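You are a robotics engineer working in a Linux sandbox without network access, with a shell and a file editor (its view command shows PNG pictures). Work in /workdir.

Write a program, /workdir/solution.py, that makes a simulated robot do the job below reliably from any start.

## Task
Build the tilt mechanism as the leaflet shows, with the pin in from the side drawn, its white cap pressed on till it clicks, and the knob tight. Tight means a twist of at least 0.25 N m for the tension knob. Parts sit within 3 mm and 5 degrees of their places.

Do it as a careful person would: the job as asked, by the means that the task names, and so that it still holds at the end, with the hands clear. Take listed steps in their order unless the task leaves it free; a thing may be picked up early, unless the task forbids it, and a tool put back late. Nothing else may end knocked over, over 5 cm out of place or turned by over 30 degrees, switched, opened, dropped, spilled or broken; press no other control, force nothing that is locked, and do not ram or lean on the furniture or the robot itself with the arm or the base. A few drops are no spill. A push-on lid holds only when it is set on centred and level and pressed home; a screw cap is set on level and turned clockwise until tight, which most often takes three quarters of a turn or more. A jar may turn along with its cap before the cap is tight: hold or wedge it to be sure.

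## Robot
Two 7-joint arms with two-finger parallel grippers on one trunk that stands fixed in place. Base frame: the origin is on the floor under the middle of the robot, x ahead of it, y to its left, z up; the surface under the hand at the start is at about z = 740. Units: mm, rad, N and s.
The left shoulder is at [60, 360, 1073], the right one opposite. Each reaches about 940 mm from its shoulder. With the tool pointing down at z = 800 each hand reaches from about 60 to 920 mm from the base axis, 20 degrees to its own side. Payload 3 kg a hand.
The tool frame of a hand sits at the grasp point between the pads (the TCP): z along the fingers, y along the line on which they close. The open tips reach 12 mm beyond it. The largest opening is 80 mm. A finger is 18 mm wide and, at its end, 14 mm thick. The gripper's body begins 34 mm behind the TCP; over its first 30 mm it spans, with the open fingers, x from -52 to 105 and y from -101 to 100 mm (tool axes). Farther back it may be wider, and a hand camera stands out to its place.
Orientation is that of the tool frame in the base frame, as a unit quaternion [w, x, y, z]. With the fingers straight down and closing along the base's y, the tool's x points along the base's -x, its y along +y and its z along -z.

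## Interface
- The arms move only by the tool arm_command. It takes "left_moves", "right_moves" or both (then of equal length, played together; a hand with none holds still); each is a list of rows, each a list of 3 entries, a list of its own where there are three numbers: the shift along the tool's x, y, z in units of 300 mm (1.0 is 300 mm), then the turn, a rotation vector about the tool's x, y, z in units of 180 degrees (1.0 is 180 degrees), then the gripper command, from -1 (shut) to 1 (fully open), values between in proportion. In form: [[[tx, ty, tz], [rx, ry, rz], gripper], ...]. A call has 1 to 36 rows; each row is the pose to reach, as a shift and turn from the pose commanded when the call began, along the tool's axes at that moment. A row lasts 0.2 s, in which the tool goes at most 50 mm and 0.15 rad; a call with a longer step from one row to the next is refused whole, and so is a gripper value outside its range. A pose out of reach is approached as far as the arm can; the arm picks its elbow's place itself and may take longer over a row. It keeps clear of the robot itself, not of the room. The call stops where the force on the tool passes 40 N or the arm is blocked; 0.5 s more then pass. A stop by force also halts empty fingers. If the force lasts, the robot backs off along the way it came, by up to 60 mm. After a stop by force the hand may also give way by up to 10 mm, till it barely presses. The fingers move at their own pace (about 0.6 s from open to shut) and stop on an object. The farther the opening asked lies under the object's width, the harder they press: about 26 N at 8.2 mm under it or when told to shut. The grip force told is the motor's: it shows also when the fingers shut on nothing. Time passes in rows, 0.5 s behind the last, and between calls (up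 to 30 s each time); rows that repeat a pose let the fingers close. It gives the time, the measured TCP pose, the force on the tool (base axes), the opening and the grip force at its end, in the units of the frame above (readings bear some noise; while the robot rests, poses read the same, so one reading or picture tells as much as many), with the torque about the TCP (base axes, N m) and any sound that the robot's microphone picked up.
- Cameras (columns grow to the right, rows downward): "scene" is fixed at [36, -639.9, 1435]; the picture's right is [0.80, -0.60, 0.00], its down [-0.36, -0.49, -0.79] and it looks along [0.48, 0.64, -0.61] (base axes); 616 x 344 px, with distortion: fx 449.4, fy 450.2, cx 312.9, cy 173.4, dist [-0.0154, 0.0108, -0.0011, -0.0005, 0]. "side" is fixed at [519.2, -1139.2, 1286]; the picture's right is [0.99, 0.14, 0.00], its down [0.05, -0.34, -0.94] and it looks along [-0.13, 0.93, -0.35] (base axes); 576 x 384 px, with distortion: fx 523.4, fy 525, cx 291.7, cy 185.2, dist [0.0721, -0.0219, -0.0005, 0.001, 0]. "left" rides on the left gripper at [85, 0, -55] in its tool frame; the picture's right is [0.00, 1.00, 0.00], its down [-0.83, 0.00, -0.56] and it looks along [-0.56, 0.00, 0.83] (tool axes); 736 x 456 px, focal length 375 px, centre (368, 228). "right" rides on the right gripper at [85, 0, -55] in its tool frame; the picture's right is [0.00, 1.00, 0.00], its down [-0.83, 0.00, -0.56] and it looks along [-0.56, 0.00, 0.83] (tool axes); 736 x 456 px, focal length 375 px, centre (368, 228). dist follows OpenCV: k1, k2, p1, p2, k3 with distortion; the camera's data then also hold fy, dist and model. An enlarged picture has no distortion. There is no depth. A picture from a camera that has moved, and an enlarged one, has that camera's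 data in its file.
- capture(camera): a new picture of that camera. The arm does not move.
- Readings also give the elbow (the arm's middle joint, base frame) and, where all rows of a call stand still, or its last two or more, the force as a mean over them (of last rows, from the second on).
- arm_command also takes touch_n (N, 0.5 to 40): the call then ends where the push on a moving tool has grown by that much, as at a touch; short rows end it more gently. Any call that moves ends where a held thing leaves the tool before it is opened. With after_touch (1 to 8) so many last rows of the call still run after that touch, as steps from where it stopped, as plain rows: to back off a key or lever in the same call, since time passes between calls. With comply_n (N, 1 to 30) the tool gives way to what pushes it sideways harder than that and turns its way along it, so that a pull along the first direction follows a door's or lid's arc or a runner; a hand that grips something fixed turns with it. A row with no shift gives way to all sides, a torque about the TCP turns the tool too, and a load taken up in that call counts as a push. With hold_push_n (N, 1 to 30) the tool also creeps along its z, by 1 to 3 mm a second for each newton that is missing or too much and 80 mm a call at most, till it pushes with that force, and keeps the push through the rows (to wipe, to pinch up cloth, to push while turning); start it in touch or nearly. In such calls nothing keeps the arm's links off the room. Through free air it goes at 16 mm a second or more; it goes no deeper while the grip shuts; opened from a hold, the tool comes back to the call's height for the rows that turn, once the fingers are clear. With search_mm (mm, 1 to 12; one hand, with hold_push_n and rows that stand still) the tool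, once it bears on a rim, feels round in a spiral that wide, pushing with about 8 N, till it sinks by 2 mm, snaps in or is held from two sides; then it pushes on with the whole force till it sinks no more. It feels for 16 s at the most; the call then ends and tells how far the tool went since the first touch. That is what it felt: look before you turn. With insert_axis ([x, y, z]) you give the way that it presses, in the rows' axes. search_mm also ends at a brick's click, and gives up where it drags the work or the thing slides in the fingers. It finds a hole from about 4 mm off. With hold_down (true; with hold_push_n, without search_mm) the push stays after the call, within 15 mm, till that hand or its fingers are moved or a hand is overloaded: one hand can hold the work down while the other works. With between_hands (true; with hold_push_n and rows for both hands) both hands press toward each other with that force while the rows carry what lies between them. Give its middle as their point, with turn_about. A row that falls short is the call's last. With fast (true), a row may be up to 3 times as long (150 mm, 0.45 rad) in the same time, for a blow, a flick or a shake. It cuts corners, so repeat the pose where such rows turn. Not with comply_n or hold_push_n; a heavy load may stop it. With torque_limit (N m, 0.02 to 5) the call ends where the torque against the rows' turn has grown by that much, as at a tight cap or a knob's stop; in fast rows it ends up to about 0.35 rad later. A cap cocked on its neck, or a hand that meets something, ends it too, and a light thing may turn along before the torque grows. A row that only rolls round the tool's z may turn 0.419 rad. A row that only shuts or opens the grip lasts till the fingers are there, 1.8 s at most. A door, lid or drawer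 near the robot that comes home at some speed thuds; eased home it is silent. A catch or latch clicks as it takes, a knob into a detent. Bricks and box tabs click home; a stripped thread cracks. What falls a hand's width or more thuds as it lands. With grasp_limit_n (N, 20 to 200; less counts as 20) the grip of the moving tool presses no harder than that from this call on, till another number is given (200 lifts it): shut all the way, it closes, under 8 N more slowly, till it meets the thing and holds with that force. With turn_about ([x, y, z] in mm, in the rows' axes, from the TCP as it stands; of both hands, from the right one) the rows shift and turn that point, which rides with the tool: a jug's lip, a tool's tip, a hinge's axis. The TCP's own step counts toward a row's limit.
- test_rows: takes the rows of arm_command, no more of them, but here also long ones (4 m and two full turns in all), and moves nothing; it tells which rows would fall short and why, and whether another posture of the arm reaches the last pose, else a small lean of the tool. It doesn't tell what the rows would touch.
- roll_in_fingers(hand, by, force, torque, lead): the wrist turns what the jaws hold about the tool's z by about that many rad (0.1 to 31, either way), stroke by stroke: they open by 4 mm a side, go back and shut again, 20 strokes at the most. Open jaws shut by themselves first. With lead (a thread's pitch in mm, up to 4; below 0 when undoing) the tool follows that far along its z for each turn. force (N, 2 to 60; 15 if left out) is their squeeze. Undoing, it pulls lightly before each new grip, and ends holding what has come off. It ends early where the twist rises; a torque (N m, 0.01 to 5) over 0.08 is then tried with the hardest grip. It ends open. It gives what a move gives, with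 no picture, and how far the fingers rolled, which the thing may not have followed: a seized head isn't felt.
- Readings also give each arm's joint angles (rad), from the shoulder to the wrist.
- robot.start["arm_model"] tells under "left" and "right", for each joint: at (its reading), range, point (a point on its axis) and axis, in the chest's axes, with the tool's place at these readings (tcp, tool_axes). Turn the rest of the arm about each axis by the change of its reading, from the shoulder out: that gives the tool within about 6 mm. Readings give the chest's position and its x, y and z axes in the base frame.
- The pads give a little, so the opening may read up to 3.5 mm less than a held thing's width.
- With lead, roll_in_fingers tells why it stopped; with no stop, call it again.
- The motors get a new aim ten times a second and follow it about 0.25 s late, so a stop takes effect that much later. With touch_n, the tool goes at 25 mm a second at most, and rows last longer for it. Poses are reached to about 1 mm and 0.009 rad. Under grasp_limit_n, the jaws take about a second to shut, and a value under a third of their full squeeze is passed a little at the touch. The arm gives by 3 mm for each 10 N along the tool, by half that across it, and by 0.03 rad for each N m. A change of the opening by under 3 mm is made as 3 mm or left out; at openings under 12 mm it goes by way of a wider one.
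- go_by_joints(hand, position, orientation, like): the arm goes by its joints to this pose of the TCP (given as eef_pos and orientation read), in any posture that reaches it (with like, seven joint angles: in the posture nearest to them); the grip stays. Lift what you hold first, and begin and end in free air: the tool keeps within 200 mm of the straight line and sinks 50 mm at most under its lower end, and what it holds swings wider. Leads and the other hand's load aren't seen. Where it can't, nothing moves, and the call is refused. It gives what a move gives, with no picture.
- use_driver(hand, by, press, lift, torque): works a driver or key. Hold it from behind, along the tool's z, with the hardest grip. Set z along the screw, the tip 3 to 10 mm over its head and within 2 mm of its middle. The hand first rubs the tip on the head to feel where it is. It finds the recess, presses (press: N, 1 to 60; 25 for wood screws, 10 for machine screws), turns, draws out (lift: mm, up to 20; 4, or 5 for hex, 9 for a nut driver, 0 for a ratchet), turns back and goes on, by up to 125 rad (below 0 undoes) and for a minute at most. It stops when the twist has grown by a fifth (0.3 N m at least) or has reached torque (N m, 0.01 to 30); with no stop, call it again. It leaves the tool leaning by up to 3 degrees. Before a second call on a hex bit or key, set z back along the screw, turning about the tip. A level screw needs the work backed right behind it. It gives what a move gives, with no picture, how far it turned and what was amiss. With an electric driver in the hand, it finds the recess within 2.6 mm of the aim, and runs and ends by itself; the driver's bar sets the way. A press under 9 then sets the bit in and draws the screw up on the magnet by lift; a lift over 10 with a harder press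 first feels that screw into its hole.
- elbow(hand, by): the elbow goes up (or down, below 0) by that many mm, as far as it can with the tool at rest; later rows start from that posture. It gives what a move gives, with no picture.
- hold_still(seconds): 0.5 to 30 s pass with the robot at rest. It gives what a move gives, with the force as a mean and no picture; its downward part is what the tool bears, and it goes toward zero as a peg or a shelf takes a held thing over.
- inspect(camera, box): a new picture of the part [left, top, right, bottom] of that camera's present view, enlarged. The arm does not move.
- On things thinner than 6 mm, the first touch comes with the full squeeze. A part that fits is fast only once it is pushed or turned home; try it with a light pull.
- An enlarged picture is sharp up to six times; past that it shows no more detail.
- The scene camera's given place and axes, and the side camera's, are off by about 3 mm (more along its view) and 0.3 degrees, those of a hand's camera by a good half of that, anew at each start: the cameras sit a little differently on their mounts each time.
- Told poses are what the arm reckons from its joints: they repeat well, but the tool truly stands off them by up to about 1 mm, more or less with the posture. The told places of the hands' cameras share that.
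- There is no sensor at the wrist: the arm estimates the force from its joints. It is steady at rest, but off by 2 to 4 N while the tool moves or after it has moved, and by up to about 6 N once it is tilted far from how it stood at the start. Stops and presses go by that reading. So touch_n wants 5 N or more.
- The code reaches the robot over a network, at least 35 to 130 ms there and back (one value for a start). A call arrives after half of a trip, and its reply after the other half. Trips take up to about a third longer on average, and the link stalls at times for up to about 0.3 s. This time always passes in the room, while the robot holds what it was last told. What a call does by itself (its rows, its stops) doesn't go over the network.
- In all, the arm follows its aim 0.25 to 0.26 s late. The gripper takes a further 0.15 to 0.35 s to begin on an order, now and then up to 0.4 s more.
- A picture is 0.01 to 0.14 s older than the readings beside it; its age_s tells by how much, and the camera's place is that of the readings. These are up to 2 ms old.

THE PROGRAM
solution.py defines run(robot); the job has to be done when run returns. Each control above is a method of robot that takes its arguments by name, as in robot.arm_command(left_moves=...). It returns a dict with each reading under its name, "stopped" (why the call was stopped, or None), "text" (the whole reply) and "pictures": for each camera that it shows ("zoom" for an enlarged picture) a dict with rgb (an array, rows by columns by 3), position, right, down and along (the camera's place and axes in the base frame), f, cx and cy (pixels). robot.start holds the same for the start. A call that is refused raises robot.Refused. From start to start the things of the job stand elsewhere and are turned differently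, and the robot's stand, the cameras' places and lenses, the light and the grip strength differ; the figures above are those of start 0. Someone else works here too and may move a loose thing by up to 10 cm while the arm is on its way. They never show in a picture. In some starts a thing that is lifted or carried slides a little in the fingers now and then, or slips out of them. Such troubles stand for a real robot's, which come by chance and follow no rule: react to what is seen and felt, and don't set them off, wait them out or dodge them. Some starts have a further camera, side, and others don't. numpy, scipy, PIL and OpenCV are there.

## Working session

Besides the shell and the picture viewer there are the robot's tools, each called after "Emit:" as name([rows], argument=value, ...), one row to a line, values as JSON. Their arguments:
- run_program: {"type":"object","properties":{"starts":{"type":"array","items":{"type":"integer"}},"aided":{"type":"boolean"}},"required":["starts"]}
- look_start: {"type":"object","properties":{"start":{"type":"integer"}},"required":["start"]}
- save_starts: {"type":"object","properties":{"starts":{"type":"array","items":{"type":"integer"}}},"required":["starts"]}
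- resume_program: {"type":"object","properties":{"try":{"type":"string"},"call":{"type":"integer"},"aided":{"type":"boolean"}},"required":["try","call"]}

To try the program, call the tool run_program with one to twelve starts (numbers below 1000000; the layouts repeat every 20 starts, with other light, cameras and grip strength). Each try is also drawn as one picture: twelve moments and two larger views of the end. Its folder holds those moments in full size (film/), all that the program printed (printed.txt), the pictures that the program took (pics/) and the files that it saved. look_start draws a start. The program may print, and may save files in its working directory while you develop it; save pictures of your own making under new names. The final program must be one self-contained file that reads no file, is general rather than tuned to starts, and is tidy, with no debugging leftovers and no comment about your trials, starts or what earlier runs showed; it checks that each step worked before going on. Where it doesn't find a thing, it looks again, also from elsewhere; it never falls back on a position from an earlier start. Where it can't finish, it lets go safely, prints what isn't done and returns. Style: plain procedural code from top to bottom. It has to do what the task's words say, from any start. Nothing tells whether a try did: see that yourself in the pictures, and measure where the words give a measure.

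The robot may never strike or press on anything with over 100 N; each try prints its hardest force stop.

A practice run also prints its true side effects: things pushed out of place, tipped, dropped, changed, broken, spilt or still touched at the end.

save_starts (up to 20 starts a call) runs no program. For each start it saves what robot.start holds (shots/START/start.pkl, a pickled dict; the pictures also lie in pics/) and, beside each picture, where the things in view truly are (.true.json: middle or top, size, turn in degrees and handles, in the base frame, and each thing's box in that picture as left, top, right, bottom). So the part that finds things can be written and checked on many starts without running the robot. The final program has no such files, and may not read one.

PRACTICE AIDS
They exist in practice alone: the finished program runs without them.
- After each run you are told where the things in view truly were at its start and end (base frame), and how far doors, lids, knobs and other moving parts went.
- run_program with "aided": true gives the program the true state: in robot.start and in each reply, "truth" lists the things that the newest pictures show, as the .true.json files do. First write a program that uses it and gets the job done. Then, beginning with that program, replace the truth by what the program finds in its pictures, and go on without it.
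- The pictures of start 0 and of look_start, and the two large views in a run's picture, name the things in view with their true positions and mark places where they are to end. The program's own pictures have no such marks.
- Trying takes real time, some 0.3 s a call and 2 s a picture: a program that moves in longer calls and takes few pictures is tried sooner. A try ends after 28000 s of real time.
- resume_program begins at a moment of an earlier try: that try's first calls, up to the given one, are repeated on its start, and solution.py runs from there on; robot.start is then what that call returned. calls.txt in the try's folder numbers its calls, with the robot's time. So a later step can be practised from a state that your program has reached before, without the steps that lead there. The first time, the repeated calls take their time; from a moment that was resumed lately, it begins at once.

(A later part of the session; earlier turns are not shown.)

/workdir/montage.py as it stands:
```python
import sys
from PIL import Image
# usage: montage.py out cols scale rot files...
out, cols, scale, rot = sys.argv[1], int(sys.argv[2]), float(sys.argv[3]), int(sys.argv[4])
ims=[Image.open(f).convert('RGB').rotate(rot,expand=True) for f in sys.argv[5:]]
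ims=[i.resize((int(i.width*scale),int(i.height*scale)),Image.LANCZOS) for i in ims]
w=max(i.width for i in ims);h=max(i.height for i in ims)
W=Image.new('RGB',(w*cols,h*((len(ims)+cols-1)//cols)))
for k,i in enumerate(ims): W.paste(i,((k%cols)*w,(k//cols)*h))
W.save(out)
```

Emit:
run_program(starts=[62])

```text
start 62: the program ran to its end; ended at 116 s after 107 calls; force stops 0; side effects: none; picture: runs/022_start62/film.png
truly, at the start (base frame, mm): seat plate middle [726.0, 155.0, 791.0], turned 139.0 degrees; rubber stop middle [497.0, 99.0, 745.0], turned -119.0 degrees; rubber stop middle [481.0, 187.0, 745.0], turned 85.0 degrees; rocker housing middle [532.0, 461.0, 770.0], turned 89.0 degrees; pivot pin middle [644.0, 452.0, 770.0], turned 0.0 degrees; spring cup middle [588.0, -168.0, 745.0], turned 51.0 degrees; tilt spring middle [660.0, -127.0, 760.0], turned 156.0 degrees; spring cover middle [772.0, -203.0, 753.0], turned 126.0 degrees; pin cap middle [557.0, -40.0, 769.0], turned 180.0 degrees; tension knob middle [750.0, -59.0, 754.0], turned 34.0 degrees
truly, at the end (base frame, mm): seat plate middle [629.0, 79.0, 791.0], turned -90.0 degrees; rubber stop middle [497.0, 99.0, 745.0], turned -119.0 degrees; rubber stop middle [480.0, 192.0, 745.0], turned 85.0 degrees; rocker housing middle [532.0, 461.0, 770.0], turned 89.0 degrees; pivot pin middle [644.0, 452.0, 770.0], turned 0.0 degrees; spring cup middle [588.0, -168.0, 745.0], turned 51.0 degrees; tilt spring middle [660.0, -127.0, 760.0], turned 156.0 degrees; spring cover middle [772.0, -203.0, 753.0], turned 126.0 degrees; pin cap middle [557.0, -40.0, 769.0], turned 180.0 degrees; tension knob middle [750.0, -59.0, 754.0], turned 34.0 degrees
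the first rubber stop: the stop can't be made out in the fingers
the first rubber stop: the stop can't be made out in the fingers
the first rubber stop: the stop can't be made out in the fingers
the first rubber stop: the stop can't be made out in the fingers
Not done: the first rubber stop, the second rubber stop, the housing, the pin, putting the cap on, pressing the cap home, the cup, the spring, the cover, starting the knob, tightening the knob
```

```bash
cd /workdir; sed -n '/placing the plate/,$p' runs/022_start62/log.txt | cut -c1-210 | head -75; python montage.py /tmp/m.png 4 0.6 0 $(ls runs/022_start62/fit_0*.jpg | tail -20 | head -12)
```

```text
===== placing the plate after call 27
  plan plate ('left', np.float64(1.66), array([726.11, 154.35, 742.56]), 'gap 100.0', 'tilt 0.00')
      [28 t=19] r 4 [ 540.4 -241.  1049.9] yaw -0 F [ 0.8  0.8 -0.1] Mz -0.12 o 79.9 g 0.1 q [ 0.29 -0.13 -0.04  0.26] Ey -352  
      [29 t=23] l 14 [725.9 180.9 910. ] yaw -102 F [ 1.  -0.8  0.6] Mz 0.02 o 79.9 g 0.0 q [-0.04  0.64  0.38 -1.31] Ey 341  
      [30 t=24] l 4 [736.2 165.5 865.5] yaw -131 F [-0.4 -1.2  1. ] Mz 0.03 o 79.9 g 0.0 q [-0.09  0.78  0.46 -1.78] Ey 349  
   see 015 l plate 0.85 [0.85, 0.64] at [726.03 153.46 742.29] yaw -131.1 moved [ 0.71  0.53 -0.27  0.15 -0.01  0.05] 
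  plan plate ('left', np.float64(1.32), array([726.03, 153.46, 742.29]), 'gap 100.0', 'tilt 0.00')
      [33 t=27] l 2 [736.2 165.9 865.5] yaw -131 F [ 0.2 -0.8  0.8] Mz 0.08 o 73.9 g 0.0 q [-0.09  0.78  0.46 -1.78] Ey 349 {'grasp_limit_n': 200} 
      [34 t=30] l 4 [736.  165.3 803.1] yaw -131 F [ 0.9 -0.6  0.8] Mz 0.03 o 73.9 g 0.1 q [-0.07  0.89  0.43 -1.77] Ey 346 {'touch_n': 12} 
   see 016 l plate 0.89  at [725.7  153.42 742.72] yaw -131.2 moved [ 0.25 -0.22  0.44  0.22 -0.06 -0.05] 
      [36 t=32] l 3 [735.4 164.1 775.4] yaw -131 F [ 0.3 -0.4  0.4] Mz 0.17 o 73.9 g 0.0 q [-0.05  0.94  0.41 -1.76] Ey 343 {'touch_n': 8} 
      [37 t=33] l 2 [735.5 164.3 775.7] yaw -131 F [ 0.4 -0.5  0.4] Mz 0.18 o 64.0 g 0.1 q [-0.05  0.94  0.41 -1.76] Ey 344 {'grasp_limit_n': 200} 
      [38 t=34] l 2 [735.2 164.6 775.5] yaw -131 F [0.3 0.  0.5] Mz -0.01 o 60.1 g 17.5 q [-0.06  0.94  0.41 -1.76] Ey 344 {'grasp_limit_n': 20} 
      [39 t=36] l 2 [735.2 164.8 775.7] yaw -131 F [-1.2  1.4  0.7] Mz -0.22 o 60.1 g 34.7 q [-0.06  0.94  0.41 -1.76] Ey 344 {'grasp_limit_n': 200} 
      [40 t=37] l 1 [735.8 164.8 790.2] yaw -131 F [ 0.5 -0.8 -7.4] Mz -0.17 o 60.1 g 34.8 q [-0.06  0.91  0.41 -1.76] Ey 345  
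      [41 t=40] l 14 [663.  112.  790.1] yaw -52 F [ 0.  -0.4 -8.2] Mz -0.05 o 60.1 g 34.8 q [ 0.22  0.73  0.18 -0.4 ] Ey 287  
      [42 t=43] l 9 [615.3  77.9 790.1] yaw -0 F [-0.3 -0.6 -7.7] Mz 0.01 o 60.1 g 35.0 q [0.46 0.65 0.01 0.48] Ey 246  
   see 017 l plate 0.79  at [628.79  77.7  757.49] yaw -0.2 moved [-1.37 -0.44  0.35  0.05 -0.28 -0.17] 
      [44 t=44] l 1 [616.4  78.7 783.8] yaw 0 F [-0.1 -1.  -7.3] Mz 0.02 o 60.1 g 34.7 q [0.45 0.66 0.01 0.48] Ey 245 {'touch_n': 12} 
      [45 t=45] l 2 [616.   79.3 776. ] yaw 0 F [ 0.2  0.1 -7. ] Mz -0.02 o 60.1 g 35.0 q [0.46 0.68 0.01 0.48] Ey 243 {'touch_n': 8} stopped in row 2 (left hand): the force on the tool changed by as much as wa
      [46 t=46] l 2 [616.3  78.9 775.9] yaw 0 F [ 0.3 -0.1  1.3] Mz 0.01 o 71.9 g 0.1 q [0.46 0.68 0.01 0.48] Ey 243 {'grasp_limit_n': 200} 
      [47 t=48] l 3 [616.   79.  831.8] yaw 0 F [ 0.3 -0.3  0.9] Mz -0.05 o 71.9 g 0.0 q [0.45 0.56 0.02 0.48] Ey 255  
   see 018 l plate 0.86  at [629.95  78.99 742.68] yaw 0.2 moved [ 0.52 -0.25 -0.32 -0.04 -0.02 -0.11] 
===== the first rubber stop after call 48
  plan stop ('left', np.float64(4.26), array([481.16, 186.97, 738.97]), 'gap 42.1', 'tilt 0.18')
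      [49 t=50] l 1 [616.1  78.8 866.6] yaw 0 F [ 0.5 -0.1  0.8] Mz -0.06 o 79.9 g 0.1 q [0.45 0.5  0.02 0.48] Ey 262  
      [50 t=52] l 9 [481.8 186.6 866.4] yaw -60 F [ 0.2 -1.3 -0.5] Mz 0.06 o 79.9 g 0.0 q [ 0.28  0.16  0.13 -0.47] Ey 313  
   see 019 l stop 0.88  at [481.46 186.52 739.36] yaw -0.0 moved [ 0.3  -0.45  0.39 -0.1  -0.02  0.  ] 
  plan stop ('left', np.float64(4.33), array([481.46, 186.52, 739.36]), 'gap 43.2', 'tilt 0.18')
      [53 t=55] l 2 [481.8 186.3 866.4] yaw -60 F [-0.1 -1.3 -0.4] Mz -0.02 o 38.3 g 0.0 q [ 0.28  0.16  0.13 -0.46] Ey 313 {'grasp_limit_n': 200} 
      [54 t=59] l 5 [481.  186.6 782.6] yaw -75 F [ 0.3 -0.8 -0.5] Mz 0.11 o 38.3 g 0.2 q [ 0.3   0.38  0.09 -0.55] Ey 296 {'touch_n': 12} 
   see 020 l stop 0.91  at [481.54 186.65 739.32] yaw -0.0 moved [ 0.08  0.13 -0.03 -0.04 -0.01 -0.  ] 
      [56 t=61] l 3 [481.2 186.7 754.4] yaw -75 F [ 0.  -1.2  0.5] Mz 0.2 o 38.3 g 0.0 q [ 0.32  0.46  0.06 -0.52] Ey 288 {'touch_n': 8} 
      [57 t=62] l 2 [481.2 186.7 754.5] yaw -75 F [ 0.2 -1.3  0.5] Mz 0.21 o 28.1 g 0.0 q [ 0.32  0.46  0.06 -0.52] Ey 288 {'grasp_limit_n': 200} 
      [58 t=63] l 2 [481.2 186.7 754.5] yaw -75 F [ 0.  -1.2  0.7] Mz 0.2 o 21.4 g 17.4 q [ 0.32  0.46  0.06 -0.52] Ey 288 {'grasp_limit_n': 20} 
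      [59 t=64] l 3 [481.8 186.8 866.9] yaw -75 F [ 0.4 -0.2 -0.9] Mz -0.02 o 21.4 g 17.9 q [ 0.25  0.15  0.16 -0.67] Ey 315  
      [60 t=67] l 11 [709.2  79.6 867.8] yaw 0 F [ 0.8 -0.6  1.4] Mz 0.09 o 21.4 g 18.0 q [0.36 0.83 0.04 0.37] Ey 254  
   see 021 l plate 0.73  at [629.63  79.1  742.29] yaw 0.2 moved [-0.31  0.12 -0.4  -0.04 -0.24 -0.05] 
   see 022 l stop 0.72  at [709.62  80.   850.82] yaw 75.3 moved [ 0.16 -0.25 -1.8  -0.83  0.26  0.  ] [ 79.99   0.63 108.53  -0.93  -0.31  75.08]
      [63 t=68] l 1 [708.5  79.  867.4] yaw -0 F [ 0.8 -0.1  0.4] Mz 0.02 o 21.4 g 18.5 q [0.37 0.84 0.04 0.38] Ey 253 {'touch_n': 12} 
      [64 t=72] l 5 [708.4  79.  784.4] yaw -0 F [ 0.3 -0.5  0.4] Mz 0.24 o 21.4 g 17.5 q [0.37 0.98 0.04 0.37] Ey 246 {'touch_n': 12} 
   see 023 l plate 0.82  at [629.67  79.18 742.33] yaw 0.3 moved [ 0.04  0.08  0.05 -0.06 -0.02  0.09] 
   see 024 l stop 0.44  at [710.08  79.29 766.81] yaw 75.1 moved [ 0.06 -1.54 -0.61  0.53  1.24  0.  ] [80.41 -0.29 24.47 -0.09  1.27 74.8 ]
   see 025 l stop 0.35  at [711.21  79.87 766.21] yaw 76.2 moved [  0.86  -0.95  -0.57  -7.36 -10.27   0.57] [ 81.54   0.28  23.88   0.34 -12.32  75.12]
!!!!! SETBACK the stop can't be made out in the fingers
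      [68 t=74] l 3 [708.6  79.3 869.3] yaw -0 F [-0.7  0.2  0.6] Mz -0.04 o 21.4 g 17.6 q [0.37 0.84 0.04 0.38] Ey 253  
      [69 t=75] r 2 [ 540.4 -241.  1050. ] yaw -0 F [ 0.4 -0.2 -0.6] Mz -0.02 o 79.9 g 0.1 q [ 0.29 -0.13 -0.04  0.26] Ey -352 {'grasp_limit_n': 200} 
      [70 t=76] l 1 [708.4  78.9 868.8] yaw 0 F [-0.8  0.   0.6] Mz 0.01 o 21.4 g 17.8 q [0.36 0.83 0.04 0.38] Ey 254  
   see 026 l plate 0.77  at [629.33  78.81 742.58] yaw 0.1 moved [-0.34 -0.37  0.25  0.15 -0.19 -0.2 ] 
   see 027 l stop 0.71  at [709.98  79.13 851.89] yaw 75.5 moved [ 0.15 -1.44  0.08 -0.8  -0.09 -0.  ] [ 80.65   0.2  109.31  -0.84  -0.22  75.41]
      [73 t=77] l 1 [707.2  79.  868.5] yaw -0 F [-0.9 -0.1  0.2] Mz 0.04 o 21.4 g 18.0 q [0.36 0.84 0.04 0.38] Ey 253 {'touch_n': 12} 
      [74 t=81] l 5 [707.3  78.3 784.5] yaw -0 F [ 0.8 -0.2  0.5] Mz 0.18 o 21.4 g 17.7 q [0.37 0.98 0.04 0.37] Ey 246 {'touch_n': 12} 
   see 028 l plate 0.84  at [629.72  79.1  742.14] yaw 0.3 moved [ 0.39  0.29 -0.44 -0.04 -0.02  0.2 ] 
   see 029 l stop 0.42  at [709.02  78.7  766.51] yaw 75.1 moved [ 0.1  -0.29 -1.07 -0.43  2.23 -0.01] [79.29 -0.8  24.37 -1.82  1.54 74.79]
   see 030 l stop 0.36  at [709.94  79.05 766.17] yaw 75.5 moved [ 0.59 -0.79 -0.33 -8.71 -4.55  0.08] [80.21 -0.45 24.03 -6.29 -8.03 74.88]
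!!!!! SETBACK the stop can't be made out in the fingers
      [78 t=82] l 3 [706.8  78.8 868.2] yaw -0 F [ 0.7 -0.1  0.4] Mz 0.13 o 21.4 g 18.2 q [0.36 0.84 0.04 0.38] Ey 253  
      [79 t=83] r 2 [ 540.3 -241.1 1050. ] yaw -0 F [-0.2 -0.1 -0.6] Mz -0.12 o 79.9 g 0.2 q [ 0.29 -0.13 -0.04  0.26] Ey -352 {'grasp_limit_n': 200} 
      [80 t=84] l 1 [707.9  79.3 868.7] yaw -0 F [ 0.4 -0.3  0.5] Mz 0.07 o 21.4 g 18.5 q [0.36 0.84 0.04 0.38] Ey 253  
   see 031 l plate 0.76  at [629.41  79.05 742.39] yaw 0.3 moved [-0.31 -0.05  0.25 -0.06 -0.16 -0.02] 
   see 032 l stop 0.80  at [711.03  79.66 849.48] yaw 75.0 moved [ 0.45 -1.7  -2.3  -1.65 -0.08  0.  ] [ 81.63   0.23 107.09  -1.29  -1.11  74.71]
      [83 t=85] l 1 [705.5  79.1 869.2] yaw 1 F [ 0.6 -0.9  0.5] Mz 0.07 o 21.4 g 17.5 q [0.36 0.85 0.04 0.38] Ey 254 {'touch_n': 12} 
      [84 t=89] l 5 [705.6  78.6 787.1] yaw 0 F [-0.5 -0.6 -0.8] Mz 0.2 o 21.4 g 18.1 q [0.36 1.   0.04 0.37] Ey 246 {'touch_n': 12} 
   see 033 l plate 0.82  at [629.38  78.61 742.66] yaw 0.3 moved [-0.03 -0.44  0.27 -0.14 -0.08  0.06] 
   see 034 l stop 0.41  at [708.68  79.61 767.98] yaw 75.3 moved [ 0.65 -0.34  0.17 -0.59 -1.63  0.01] [79.31  0.56 25.32  0.56 -1.7  74.99]
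   see 035 l stop 0.35  at [707.54  79.84 769.23] yaw 75.3 moved [-0.03  1.15  1.27  0.99 -0.85 -0.01] [78.17  0.79 26.57  1.95 -1.78 74.99]
!!!!! SETBACK the stop can't be made out in the fingers
      [88 t=91] l 3 [705.5  79.1 870.5] yaw 0 F [-1.1 -0.1 -0.7] Mz 0.11 o 21.4 g 17.5 q [0.36 0.86 0.04 0.38] Ey 253  
      [89 t=92] r 2 [ 540.3 -241.1 1050. ] yaw -0 F [ 0.  -0.2 -0.5] Mz -0.09 o 79.9 g 0.1 q [ 0.29 -0.13 -0.04  0.26] Ey -352 {'grasp_limit_n': 200} 
      [90 t=92] l 1 [705.8  79.  871. ] yaw 0 F [-0.9 -0.3 -0.1] Mz 0.07 o 21.4 g 17.8 q [0.36 0.86 0.04 0.38] Ey 253  
   see 036 l plate 0.75  at [629.5   79.08 742.56] yaw 0.2 moved [ 0.13  0.48 -0.1  -0.05 -0.19 -0.08] 
   see 037 l stop 0.80  at [708.63  79.43 851.79] yaw 75.3 moved [ 0.07 -0.23  0.09 -0.16 -0.1  -0.  ] [ 79.12   0.01 109.23  -0.18  -0.05  75.08]
      [93 t=94] l 1 [705.8  79.  871. ] yaw 0 F [-0.9 -0.3  0. ] Mz 0.07 o 21.4 g 17.8 q [0.36 0.86 0.04 0.38] Ey 253 {'touch_n': 12} 
      [94 t=98] l 5 [706.   79.3 787. ] yaw 0 F [ 0.  -1.5  0.1] Mz 0.18 o 21.4 g 17.6 q [0.36 0.99 0.04 0.37] Ey 247 {'touch_n': 12} 
   see 038 l plate 0.83  at [629.45  78.82 742.31] yaw 0.3 moved [-0.05 -0.26 -0.25 -0.09 -0.05  0.05] 
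```

View /tmp/m.png

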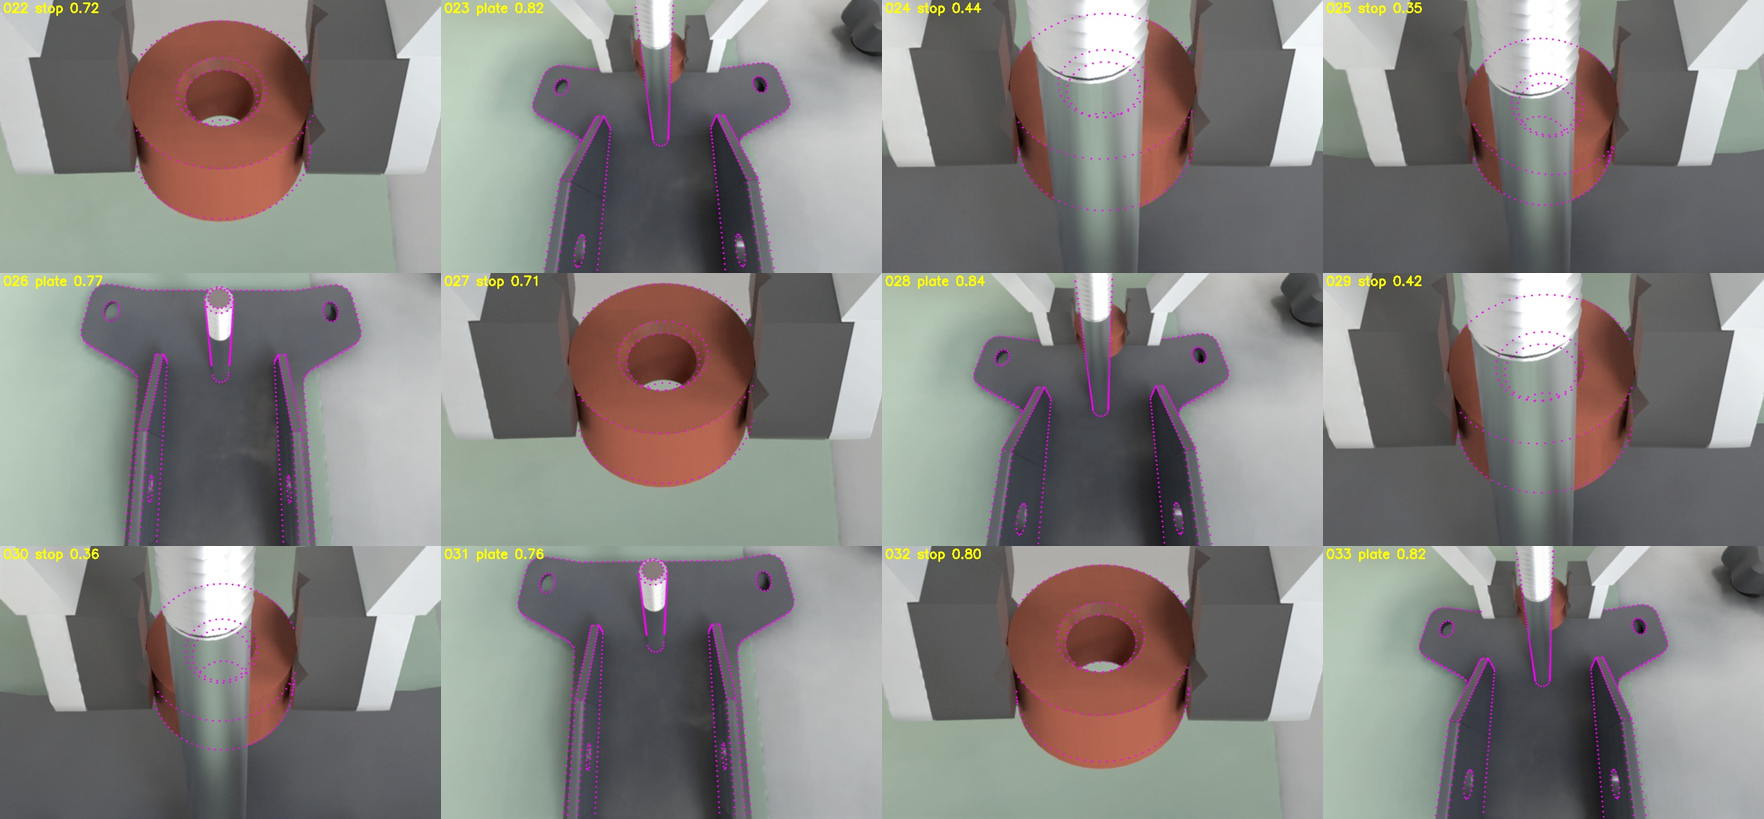

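```bash
cd /workdir && cat build.sh && cat p1_geom.py && cat p2_parts.py
```

```text
#!/bin/bash
cd /workdir; cat p1_geom.py p2_parts.py p3_arm.py p4_find.py p5_job.py "$@" > solution.py; python -m py_compile solution.py && python -m pyflakes solution.py 2>/dev/null; wc -l solution.py
import re
from types import SimpleNamespace

import cv2
import numpy as np
from scipy.spatial import cKDTree
from scipy.spatial.transform import Rotation

PI = np.pi


# ---------------------------------------------------------------- poses (4 x 4, mm and rad)

def pose(at=(0, 0, 0), turn=(0, 0, 0)):
    T = np.eye(4)
    T[:3, :3] = cv2.Rodrigues(np.array(turn, float))[0]
    T[:3, 3] = at
    return T


def flat(x, y, z, yaw=0.0):
    return pose((x, y, z), (0, 0, yaw))


def inv(T):
    return np.linalg.inv(T)


def apply(T, points):
    return np.asarray(points, float) @ T[:3, :3].T + T[:3, 3]


def six(T):
    """Shift and rotation vector of a pose."""
    return np.r_[T[:3, 3], Rotation.from_matrix(T[:3, :3]).as_rotvec()]


def yaw_of(T):
    return np.arctan2(T[1, 0], T[0, 0])


def level(T):
    return flat(*T[:3, 3], yaw_of(T))


def shifted(T, by):
    return pose(by) @ T


def at_height(T, z):
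    return shifted(T, (0, 0, z - T[2, 3]))


def down(at, yaw=0.0, tilt=0.0):
    """A tool pose with the fingers down and the camera looking toward yaw; tilt raises the camera."""
    return flat(*at, yaw) @ pose(turn=(0, tilt, 0)) @ pose(turn=(0, PI, 0))


def apart(A, B):
    """How far two poses are apart, in mm, with a radian counted as 80."""
    return length(six(inv(A) @ B) * (1, 1, 1, 80, 80, 80))


def wrap(angle):
    return (angle + PI) % (2 * PI) - PI


def length(v):
    return np.linalg.norm(v, axis=-1)


# ---------------------------------------------------------------- shapes

def circle(r, gap=1.5):
    a = np.linspace(0, 2 * PI, max(16, int(2 * PI * r / gap)), endpoint=False)
    return r * np.c_[np.cos(a), np.sin(a)]


def rectangle(x0, x1, y0, y1):
    return [(x0, y0), (x1, y0), (x1, y1), (x0, y1)]


def rounded(corners, r):
    """A polygon with its corners rounded off."""
    corners, out = np.array(corners, float), []
    for a, b, c in zip(np.roll(corners, 1, 0), corners, np.roll(corners, -1, 0)):
        u, v = (a - b) / length(a - b), (c - b) / length(c - b)
        cut = r / np.tan(np.arccos(u @ v) / 2)
        out += [b + cut * ((1 - t) ** 2 * u + t ** 2 * v) for t in np.linspace(0, 1, 7)]
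    return np.array(out)


def trace(line, z, gap):
    """Evenly spaced points, each with its direction, along a closed line at height z."""
    line = np.r_[line, line[:1]]
    run = np.r_[0, np.cumsum(length(np.diff(line, axis=0)))]
    s = np.linspace(0, run[-1], max(16, int(run[-1] / gap)), endpoint=False) + gap / 2
    a, b = (np.c_[np.interp(t, run, line[:, 0]), np.interp(t, run, line[:, 1]), t * 0 + z] for t in (s, s + 0.01))
    return np.c_[a, (b - a) / np.maximum(length(b - a), 1e-9)[:, None]]


def solid(section, heights, edges, at):
    """A body for hiding tests: its section as a bitmap of 8 cells to the mm, a little shrunk."""
    low = section.min(0) - 1
    cells = np.zeros(((section.max(0) + 1 - low) * 8).astype(int)[::-1], np.uint8)
    cv2.fillPoly(cells, [np.round((section - low) * 8 * 16).astype(np.int32)], 1, shift=4)
    return dict(cells=cv2.erode(cells, np.ones((5, 5))), low=low, heights=heights, section=section,
                edges=np.concatenate(edges), at=at, back=inv(at))


def prism(outline, z0, z1, at=np.eye(4), gap=2.0, holes=(), scales=(1, 1)):
    outline = np.array(outline, float)
    edges = [trace(line * scale, z, gap) for line in (outline, *holes) for z, scale in zip((z0, z1), scales)]
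    if len(outline) <= 8:
        edges += [[[x, y, z, 0, 0, 1]] for x, y in outline for z in np.arange(z0 + gap / 2, z1, gap)]
    return solid(outline * min(scales), (z0, z1), edges, at)


def lathe(profile, at=np.eye(4), gap=1.5):
    """A turned body; the profile (radius, height) runs counterclockwise from its underside."""
    profile = np.array(profile, float)
    edges = [trace(circle(r, 0.3), z, gap) for r, z in profile if r > 0]
    body = solid(profile, None, edges, at)
    if profile[0, 0] == 0:
        body = solid(np.r_[profile, profile[::-1] * (-1, 1)], None, edges, at)
    return dict(body, profile=profile, gap=gap)


def coil(radius, wire, turns, heights):
    """A spring, whose wire is at these heights after these turns; a thin tube stands in for hiding tests."""
    t = np.arange(0, turns[-1], 0.02)
    line = np.c_[radius * np.cos(2 * PI * t), radius * np.sin(2 * PI * t), np.interp(t, turns, heights)]
    along = np.gradient(line, axis=0)
    rows = np.c_[line, along / length(along)[:, None]]
    tube = rectangle(radius - wire / 2, radius + wire / 2, heights[0], heights[-1] - 1)
    return dict(solid(np.array(tube), None, [rows], np.eye(4)), wire=wire)


def outline_rows(body, eye):
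    """The points and directions of a body's edges, and of the lines where it curves out of the eye's sight."""
    rows, side, away = [body["edges"]], np.arctan2(eye[1], eye[0]), length(eye[:2])
    if body["heights"]:
        return rows[0]
    if "wire" in body:
        out = np.cross(rows[0][:, 3:], eye - rows[0][:, :3])
        out = np.c_[out * body["wire"] / length(out)[:, None], out * 0]
        return np.r_[rows[0] + out, rows[0] - out]
    for (r0, z0), (r1, z1) in zip(body["profile"], body["profile"][1:]):
        if z1 - z0 < 2 or min(r0, r1) == 0:
            continue
        cosine = (r0 + (r1 - r0) / (z1 - z0) * (eye[2] - z0)) / max(away, 1e-6)
        if abs(cosine) < 1:
            t = np.arange(body["gap"] / 2, z1 - z0, body["gap"])[:, None] / (z1 - z0)
            for a in (side + np.arccos(cosine), side - np.arccos(cosine)):
                p, q = (np.array([r * np.cos(a), r * np.sin(a), z]) for r, z in ((r0, z0), (r1, z1)))
                rows.append(np.c_[p + t * (q - p), np.tile((q - p) / length(q - p), (len(t), 1))])
    return np.concatenate(rows)


def cloud(shape, T):
    return np.concatenate([apply(T @ body["at"], body["edges"][::2, :3]) for body in shape])


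def inside(shape, points):
    """Which of the points, given in the shape's frame, lie within it."""
    hit = np.zeros(len(points), bool)
    for body in shape:
        p = apply(body["back"], points)
        if body["heights"]:
            near = np.flatnonzero((p[:, 2] > body["heights"][0] + 0.15) & (p[:, 2] < body["heights"][1] - 0.15))
            q = p[near, :2]
        else:
            near, q = np.arange(len(p)), np.c_[np.hypot(p[:, 0], p[:, 1]), p[:, 2]]
        q = (q - body["low"]) * 8 + 0.5
        rows, cols = body["cells"].shape
        ok = (q[:, 0] > 0) & (q[:, 1] > 0) & (q[:, 0] < cols) & (q[:, 1] < rows)
        hit[near[ok]] |= body["cells"][q[ok, 1].astype(int), q[ok, 0].astype(int)] > 0
    return hit


# ---------------------------------------------------------------- fitting a shape to pictures

def project(view, points):
    p = apply(view["back"], points)
    return p[..., :2] / np.maximum(p[..., 2:], 1.0) * view["f"] + view["centre"]


def make_view(picture, shift=(0, 0, 0)):
    """A picture with its camera's pose, moved by shift."""
    T = np.eye(4)
    T[:3, :3] = Rotation.from_matrix(np.array([picture[k] for k in ("right", "down", "along")]).T).as_matrix()
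    T[:3, 3] = np.add(picture["position"], shift)
    rgb = np.asarray(picture["rgb"], np.float32)
    return dict(T=T, back=inv(T), f=picture["f"], centre=np.array([picture["cx"], picture["cy"]]) - 0.5,
                rgb=rgb, soft=cv2.GaussianBlur(rgb, (0, 0), 0.8), hand=[])


def visible_edges(view, shape, T, others=()):
    """The edge points of a shape at pose T that the view shows, in the shape's frame."""
    eye, rows = apply(inv(T), view["T"][:3, 3]), []
    for body in shape:
        e = outline_rows(body, apply(body["back"], eye))
        rows.append(np.c_[apply(body["at"], e[:, :3]), e[:, 3:] @ body["at"][:3, :3].T])
    rows = np.concatenate(rows)
    uv = project(view, apply(T, rows[:, :3]))
    rows = rows[((uv > 3) & (uv < np.array(view["rgb"].shape[1::-1]) - 4)).all(1)]
    ray = (eye - rows[:, :3]) / length(eye - rows[:, :3])[:, None]
    seen = np.abs((ray * rows[:, 3:]).sum(1)) < 0.97
    steps = np.r_[0.5, 1:40:1.2, 40:150:2.5]
    for thing, at in [(shape, T), *others]:
        k = np.flatnonzero(seen)
        path = rows[k, None, :3] + steps[:, None] * ray[k, None]
        seen[k] = ~inside(thing, apply(inv(at) @ T, path.reshape(-1, 3))).reshape(len(k), len(steps)).any(1)
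    for thing, at in view["hand"]:
        k = np.flatnonzero(seen)
        path = eye - np.minimum(np.arange(60, 135, 2.0), length(eye - rows[k, :3])[:, None])[..., None] * ray[k, None]
        seen[k] = ~inside(thing, apply(inv(at) @ T, path.reshape(-1, 3))).reshape(path.shape[:2]).any(1)
    return rows[seen]


def measure_edges(view, rows, T, reach):
    """For each edge point: how the pose moves it across the edge, and the offsets (mm) and
    weights of the strongest edges that the picture has within reach of it."""
    points = apply(T, rows[:, :3])
    uv = project(view, points)
    along = project(view, apply(T, rows[:, :3] + 0.1 * rows[:, 3:])) - uv
    along /= length(along)[:, None]
    across = along[:, ::-1] * (1, -1)
    scale = view["f"] / apply(view["back"], points)[:, 2]
    moves = [project(view, apply(T @ pose(d[:3], d[3:]), rows[:, :3])) - uv for d in np.eye(6) * 1e-3]
    slope = np.stack([(m * across).sum(1) for m in moves], 1) * 1e3 / scale[:, None]
    s = np.arange(-int(reach * np.median(scale)) - 4, int(reach * np.median(scale)) + 5)
    line = uv[:, None] + s[:, None] * across[:, None]
    tone = sum(cv2.remap(view["soft"], (line + t * along[:, None]).astype(np.float32), None, cv2.INTER_LINEAR,
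                         borderMode=cv2.BORDER_REPLICATE) for t in (-3, -1.5, 0, 1.5, 3)) / 5
    step = length(tone[:, 2:] - tone[:, :-2])
    a, b, c = step[:, :-2], step[:, 1:-1], step[:, 2:]
    contrast = b / (tone[:, 2:-2].mean(2) + 30)
    peak = np.where((b >= a) & (b > c), contrast, 0)
    best = np.argsort(-peak, 1)[:, :5]
    offset = s[2:-2] + 0.5 * (c - a) / np.maximum(2 * b - a - c, 1e-6)
    offset, peak = np.take_along_axis(offset, best, 1), np.take_along_axis(peak, best, 1)
    noise = np.clip(3 * np.median(contrast), 0.03, 0.1)
    weight = peak ** 4 / (peak ** 4 + noise ** 4) * np.sqrt(peak / np.maximum(peak[:, :1], 1e-6))
    return slope, np.where(peak > 0, offset, 0) / scale[:, None], weight, np.maximum(0.1, 0.6 / scale)


def fit(views, shape, guess, slack, others=(), reach=4.0):
    """The pose near the guess that lays the shape's edges on those of the views, and the share of
    its edges found there. slack: how far the guess may be off, along and about the shape's axes."""
    T, slack, share = guess, np.maximum(slack, 1e-5), 0.0
    for stage, span in enumerate((reach, max(reach / 2.5, 1.2), 1.0)):
        found = [(view, visible_edges(view, shape, T, others)) for view in views]
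        found = [measure_edges(view, rows, T, span) for view, rows in found if len(rows) > 10]
        if not found:
            return guess, 0.0
        slope, offset, weight, sharp = (np.concatenate(x) for x in zip(*found))
        off = six(inv(guess) @ T)
        spread = np.minimum(slack, span / 2 / np.maximum(np.abs(slope).max(0), 1e-6))
        tries = np.random.default_rng(stage).normal(size=(12 if stage == 0 else 3, 6)) * spread
        tries[0] = 0
        for blur in np.r_[np.geomspace(span / 3, 0.08, 12), 0, 0, 0]:
            width = np.maximum(blur, sharp)[:, None]
            miss = offset - (tries @ slope.T)[..., None]
            match = weight * np.exp(-0.5 * (miss / width) ** 2)
            pull = match / (match.sum(2, keepdims=True) + 0.1) / (4 * width ** 2)
            normal = np.einsum("kn,ni,nj->kij", pull.sum(2), slope, slope, optimize=True) + np.diag(slack ** -2.0)
            push = (pull * miss).sum(2) @ slope - (off + tries) / slack ** 2
            tries = tries + 1.3 * np.linalg.solve(normal, push[..., None])[..., 0]
        best = np.argmax(np.log(match.sum(2) + 0.1).sum(1) / 4 - 0.5 * (((off + tries) / slack) ** 2).sum(1))
        T = T @ pose(tries[best, :3], tries[best, 3:])
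        share = ((np.abs(miss[best]) < 2.5 * width) & (weight > 0.3)).any(1).mean()
    return T, float(share)


# ---------------------------------------------------------------- the parts and the hand

ACROSS = pose(turn=(PI / 2, 0, 0))      # a section drawn in x and z, extruded toward -y
ALONG = pose(turn=(0, PI / 2, 0))       # a turned body whose axis is x
TABLE, MAT = 740.0, 3.0
BOLT_X, BOLT_TOP, PEGS_X, PIVOT_Z, CHEEK_Y = 50.0, 96.0, (79.0, -66.0), 28.0, 30.0


def plate_shape():
    ear = np.array([(95, 40), (100, 68), (68, 72), (50, 40)], float)
    outline = rounded(np.r_[ear, ear[::-1] * (-1, 1), -ear, ear[::-1] * (1, -1)], 9.8)
    slots = [circle(4, 0.5) * (1.38, 1) + (x, y) for x in (-83, 83) for y in (-57, 57)]
    cheek = [(-56, 3.9), (56, 3.9), (56, 17.8), (20.1, 43.8), (-20.1, 43.8), (-56, 17.8)]
    bore = [circle(4.75, 0.3) + (0, PIVOT_Z)]
    posts = [lathe([(0, 3.9), (4, 3.9), (4, top - 1), (3, top), (0, top)], flat(x, 0, 0))
             for x, top in ((PEGS_X[0], 12.9), (PEGS_X[1], 12.9), (BOLT_X, BOLT_TOP))]
    return [prism(outline, 0, 3.9, gap=3, holes=slots), prism(cheek, 26.5, CHEEK_Y, ACROSS, holes=bore),
            prism(cheek, -CHEEK_Y, -26.5, ACROSS, holes=bore), *posts]


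def knob_shape():
    a = np.linspace(0, 2 * PI, 120, endpoint=False)
    star = (24.3 + 2.67 * np.cos(6 * a))[:, None] * np.c_[np.cos(a), np.sin(a)]
    return [prism(star, 11, 25, gap=1.5, scales=(0.968, 1)), prism(star, 25, 28, gap=1.5, scales=(1, 0.888)),
            lathe([(0, 0), (12.05, 0), (13.08, 11), (0, 11)])]


def finger_shape():
    """The finger on the tool's +y side, with its pad's face in y = 0."""
    face = [(-8.6, -5.4), (8.6, -5.4), (8.6, 9.5), (6.3, 11.8), (-6.3, 11.8), (-8.6, 9.5)]
    shank = [(8.4, -5.4), (14.4, -5.4), (25.4, -21.9), (25.4, -34), (16.9, -34), (16.9, -21.9)]
    return [prism(face, -9.5, 0, ACROSS, gap=1), prism(face, -14.4, -9.5, ACROSS, gap=1),
            prism(shank, -9.75, 9.75, flat(0, 0, 0, PI / 2) @ ACROSS, gap=1)]


FINGER = finger_shape()
SHAPES = {
    "plate": plate_shape(),
    "stop": [lathe([(4.6, 0), (12, 0), (12, 10), (5.6, 10), (4.6, 8.95)], gap=1)],
    "housing": [prism(rectangle(-80, 92, -25.5, 25.5), 0, 27.5, holes=[circle(4.6, 0.3) + (BOLT_X, 0)]),
                prism(circle(4.8, 0.3) + (0, 14), -25.5, 25.5, ACROSS, gap=1.5),
                lathe([(13.8, 27.5), (19.85, 27.5), (18, 60), (13.8, 60)], flat(-45, 0, 0))],
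    "pin": [lathe([(0, -14), (8, -14), (9, -13), (9, 0), (4, 0), (4, 70.8), (2.8, 72), (0, 72)], ALONG, gap=1)],
    "cap": [lathe([(0, -17), (7.8, -17), (9, -15.8), (9, 0), (5.75, 0), (4.3, -1.45), (4.3, -11), (0, -11)], ALONG,
                  gap=1)],
    "cup": [lathe([(4.5, 0), (20, 0), (20, 11), (17.95, 11), (16.75, 9.8), (16.75, 3), (4.5, 3)])],
    "spring": [coil(13.45, 2.45, (0, 0.8, 4.7, 5.5), (2.5, 4.6, 35.4, 37.5))],
    "cover": [lathe([(20, 0), (24.4, 0), (21.9, 27), (4.45, 27), (4.45, 25), (18, 25)])],
    "knob": knob_shape(),
}
CRADLES = {
    "pin": [prism(rectangle(-25, 89, -20, 20), -30, -19), prism(rectangle(5, 65, -9, 9), -19, -3)],
    "cap": [prism(rectangle(-28.5, 11.5, -24, 24), -29, -18), prism(rectangle(-15, -2, -13, 13), -18, -5)],
}

# Colours as log(red / green), log(blue / green) and log(brightness), against the bare table.
COLOURS = dict(table=(0, 0, 0), dark=(0.02, 0.06, -0.7), red=(0.77, -0.25, -0.3), blue=(-0.09, 0.17, -0.35),
               gold=(0.23, -0.7, -0.15), wood=(0.25, -0.33, -0.2), green=(-0.1, -0.1, -0.05), white=(0.04, -0.04, 0.5))


def looks(colour, outline, heights, yaws=1, middle=(0, 0, 0), alike=(0,), least=1.15):
    """How a thing shows from above: an outline of one colour between two heights, to be tried at so many yaws;
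    where that outline's middle is in the thing's frame; the turns that leave it much the same; the least score."""
    return SimpleNamespace(colour=colour, outline=np.array(outline, float), heights=heights, yaws=yaws, least=least,
                           middle=pose(middle), alike=[pose(middle, (0, 0, a)) @ inv(pose(middle)) for a in alike])


LOOKS = {   # the pin and the cap are told by their wooden cradles
    "mat": looks("green", rectangle(-130, 130, -110, 110), [MAT], 36, least=0.8),
    "plate": looks("dark", SHAPES["plate"][0]["section"], [MAT + 2], 45, alike=(0, PI)),
    "stop": looks("red", circle(12), [0, 10]),
    "housing": looks("blue", rectangle(-86, 86, -25.5, 25.5), [0, 27], 45, (6, 0, 0), (0, PI)),
    "pin": looks("wood", rectangle(-57, 57, -20, 20), [0, 11], 36, (32, 0, -30), (0, PI), 1.0),
    "cap": looks("wood", rectangle(-20, 20, -24, 24), [0, 11], 18, (-8.5, 0, -29), np.arange(4) * PI / 2, 0.95),
    "cup": looks("gold", circle(20), [0, 11]),
    "spring": looks("gold", circle(16), [2, 38], alike=np.arange(8) * PI / 4),
    "cover": looks("dark", circle(23), [0, 27]),
    "knob": looks("dark", circle(24), [12, 27], alike=np.arange(3) * PI / 9),
}


def handling(width, force, folds, grips, entry=0.0, drop=0.0):
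    """How a part is held: its width, the squeeze, its symmetry about the upright, and tool poses in its frame,
    the best first; how far from its seat it first meets the others, and how far above the seat it is let go."""
    return SimpleNamespace(width=width, force=force, grips=grips, entry=entry, drop=drop,
                           folds=[flat(0, 0, 0, 2 * PI * k / folds) for k in range(folds)])


def leaning(height, tilts=(0, -0.15, -0.3)):
    return [down((0, 0, height), 0, tilt) for tilt in tilts]


PARTS = {
    "plate": handling(60, 200, 1, [down((-15, 0, 33)), down((3, 0, 33), PI)]),
    "stop": handling(24, 20, 24, leaning(15, (0, 0.18, -0.15, -0.3)), 9),
    "housing": handling(37, 200, 1, [down((-45, 0, 54), s * a) for a in (1.57, 1.2, 1.95) for s in (1, -1)], 82),
    "pin": handling(18, 20, 1, [down((-14, 0, 4), 0, -0.33)], 72),
    "cap": handling(18, 20, 1, [down((-14.5, 0, 8.5), 0, -0.33)], 11.5),
    "cup": handling(40, 20, 24, leaning(15), 54.5, 9),
    "spring": handling(32, 20, 24, leaning(34), 51.5),
    "cover": handling(45, 20, 24, leaning(22), 35.3),
    "knob": handling(46, 20, 6, leaning(24), 2),
}
SEATS = {   # in the plate's frame, whose x points to the bolt's end
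    "stops": [flat(x, 0, 4) for x in PEGS_X],
    "housing": flat(0, 0, 14),
    "pin": flat(0, CHEEK_Y, PIVOT_Z - 0.3, -PI / 2),
    "cap": flat(0, -CHEEK_Y - 0.5, PIVOT_Z - 0.7, PI / 2),
    "cup": flat(BOLT_X, 0, 41.5),
    "spring": flat(BOLT_X, 0, 44.5),
    "cover": flat(BOLT_X, 0, 60.7),
    "knob": flat(BOLT_X, 0, 94.6),
}
KNOB_HOME_Z, THREAD_PITCH = 87.7, 1.25


def hand_boxes(shut, wide):
    """Boxes (x, y and z ranges, in the tool's frame) round the hand, with the jaws between these openings."""
    a, b = shut / 2, wide / 2
    finger = np.array([(-8.6, 8.6, a, b + 14.4, -6, 12), (-10, 10, a + 8, b + 25.5, -34, -6)])
    body = [(-18, 18, -100, 100, -70, -34), (-27, 27, -100, 100, -100, -70), (-52, -28, -16, 16, -80, -44),
            (72, 108, -13, 13, -81, -49), (29, 84, -13, 13, -94, -74), (-55, 55, -55, 55, -260, -94)]
    return np.r_[finger, finger[:, [0, 1, 3, 2, 4, 5]] * (1, 1, -1, -1, 1, 1), body]
```

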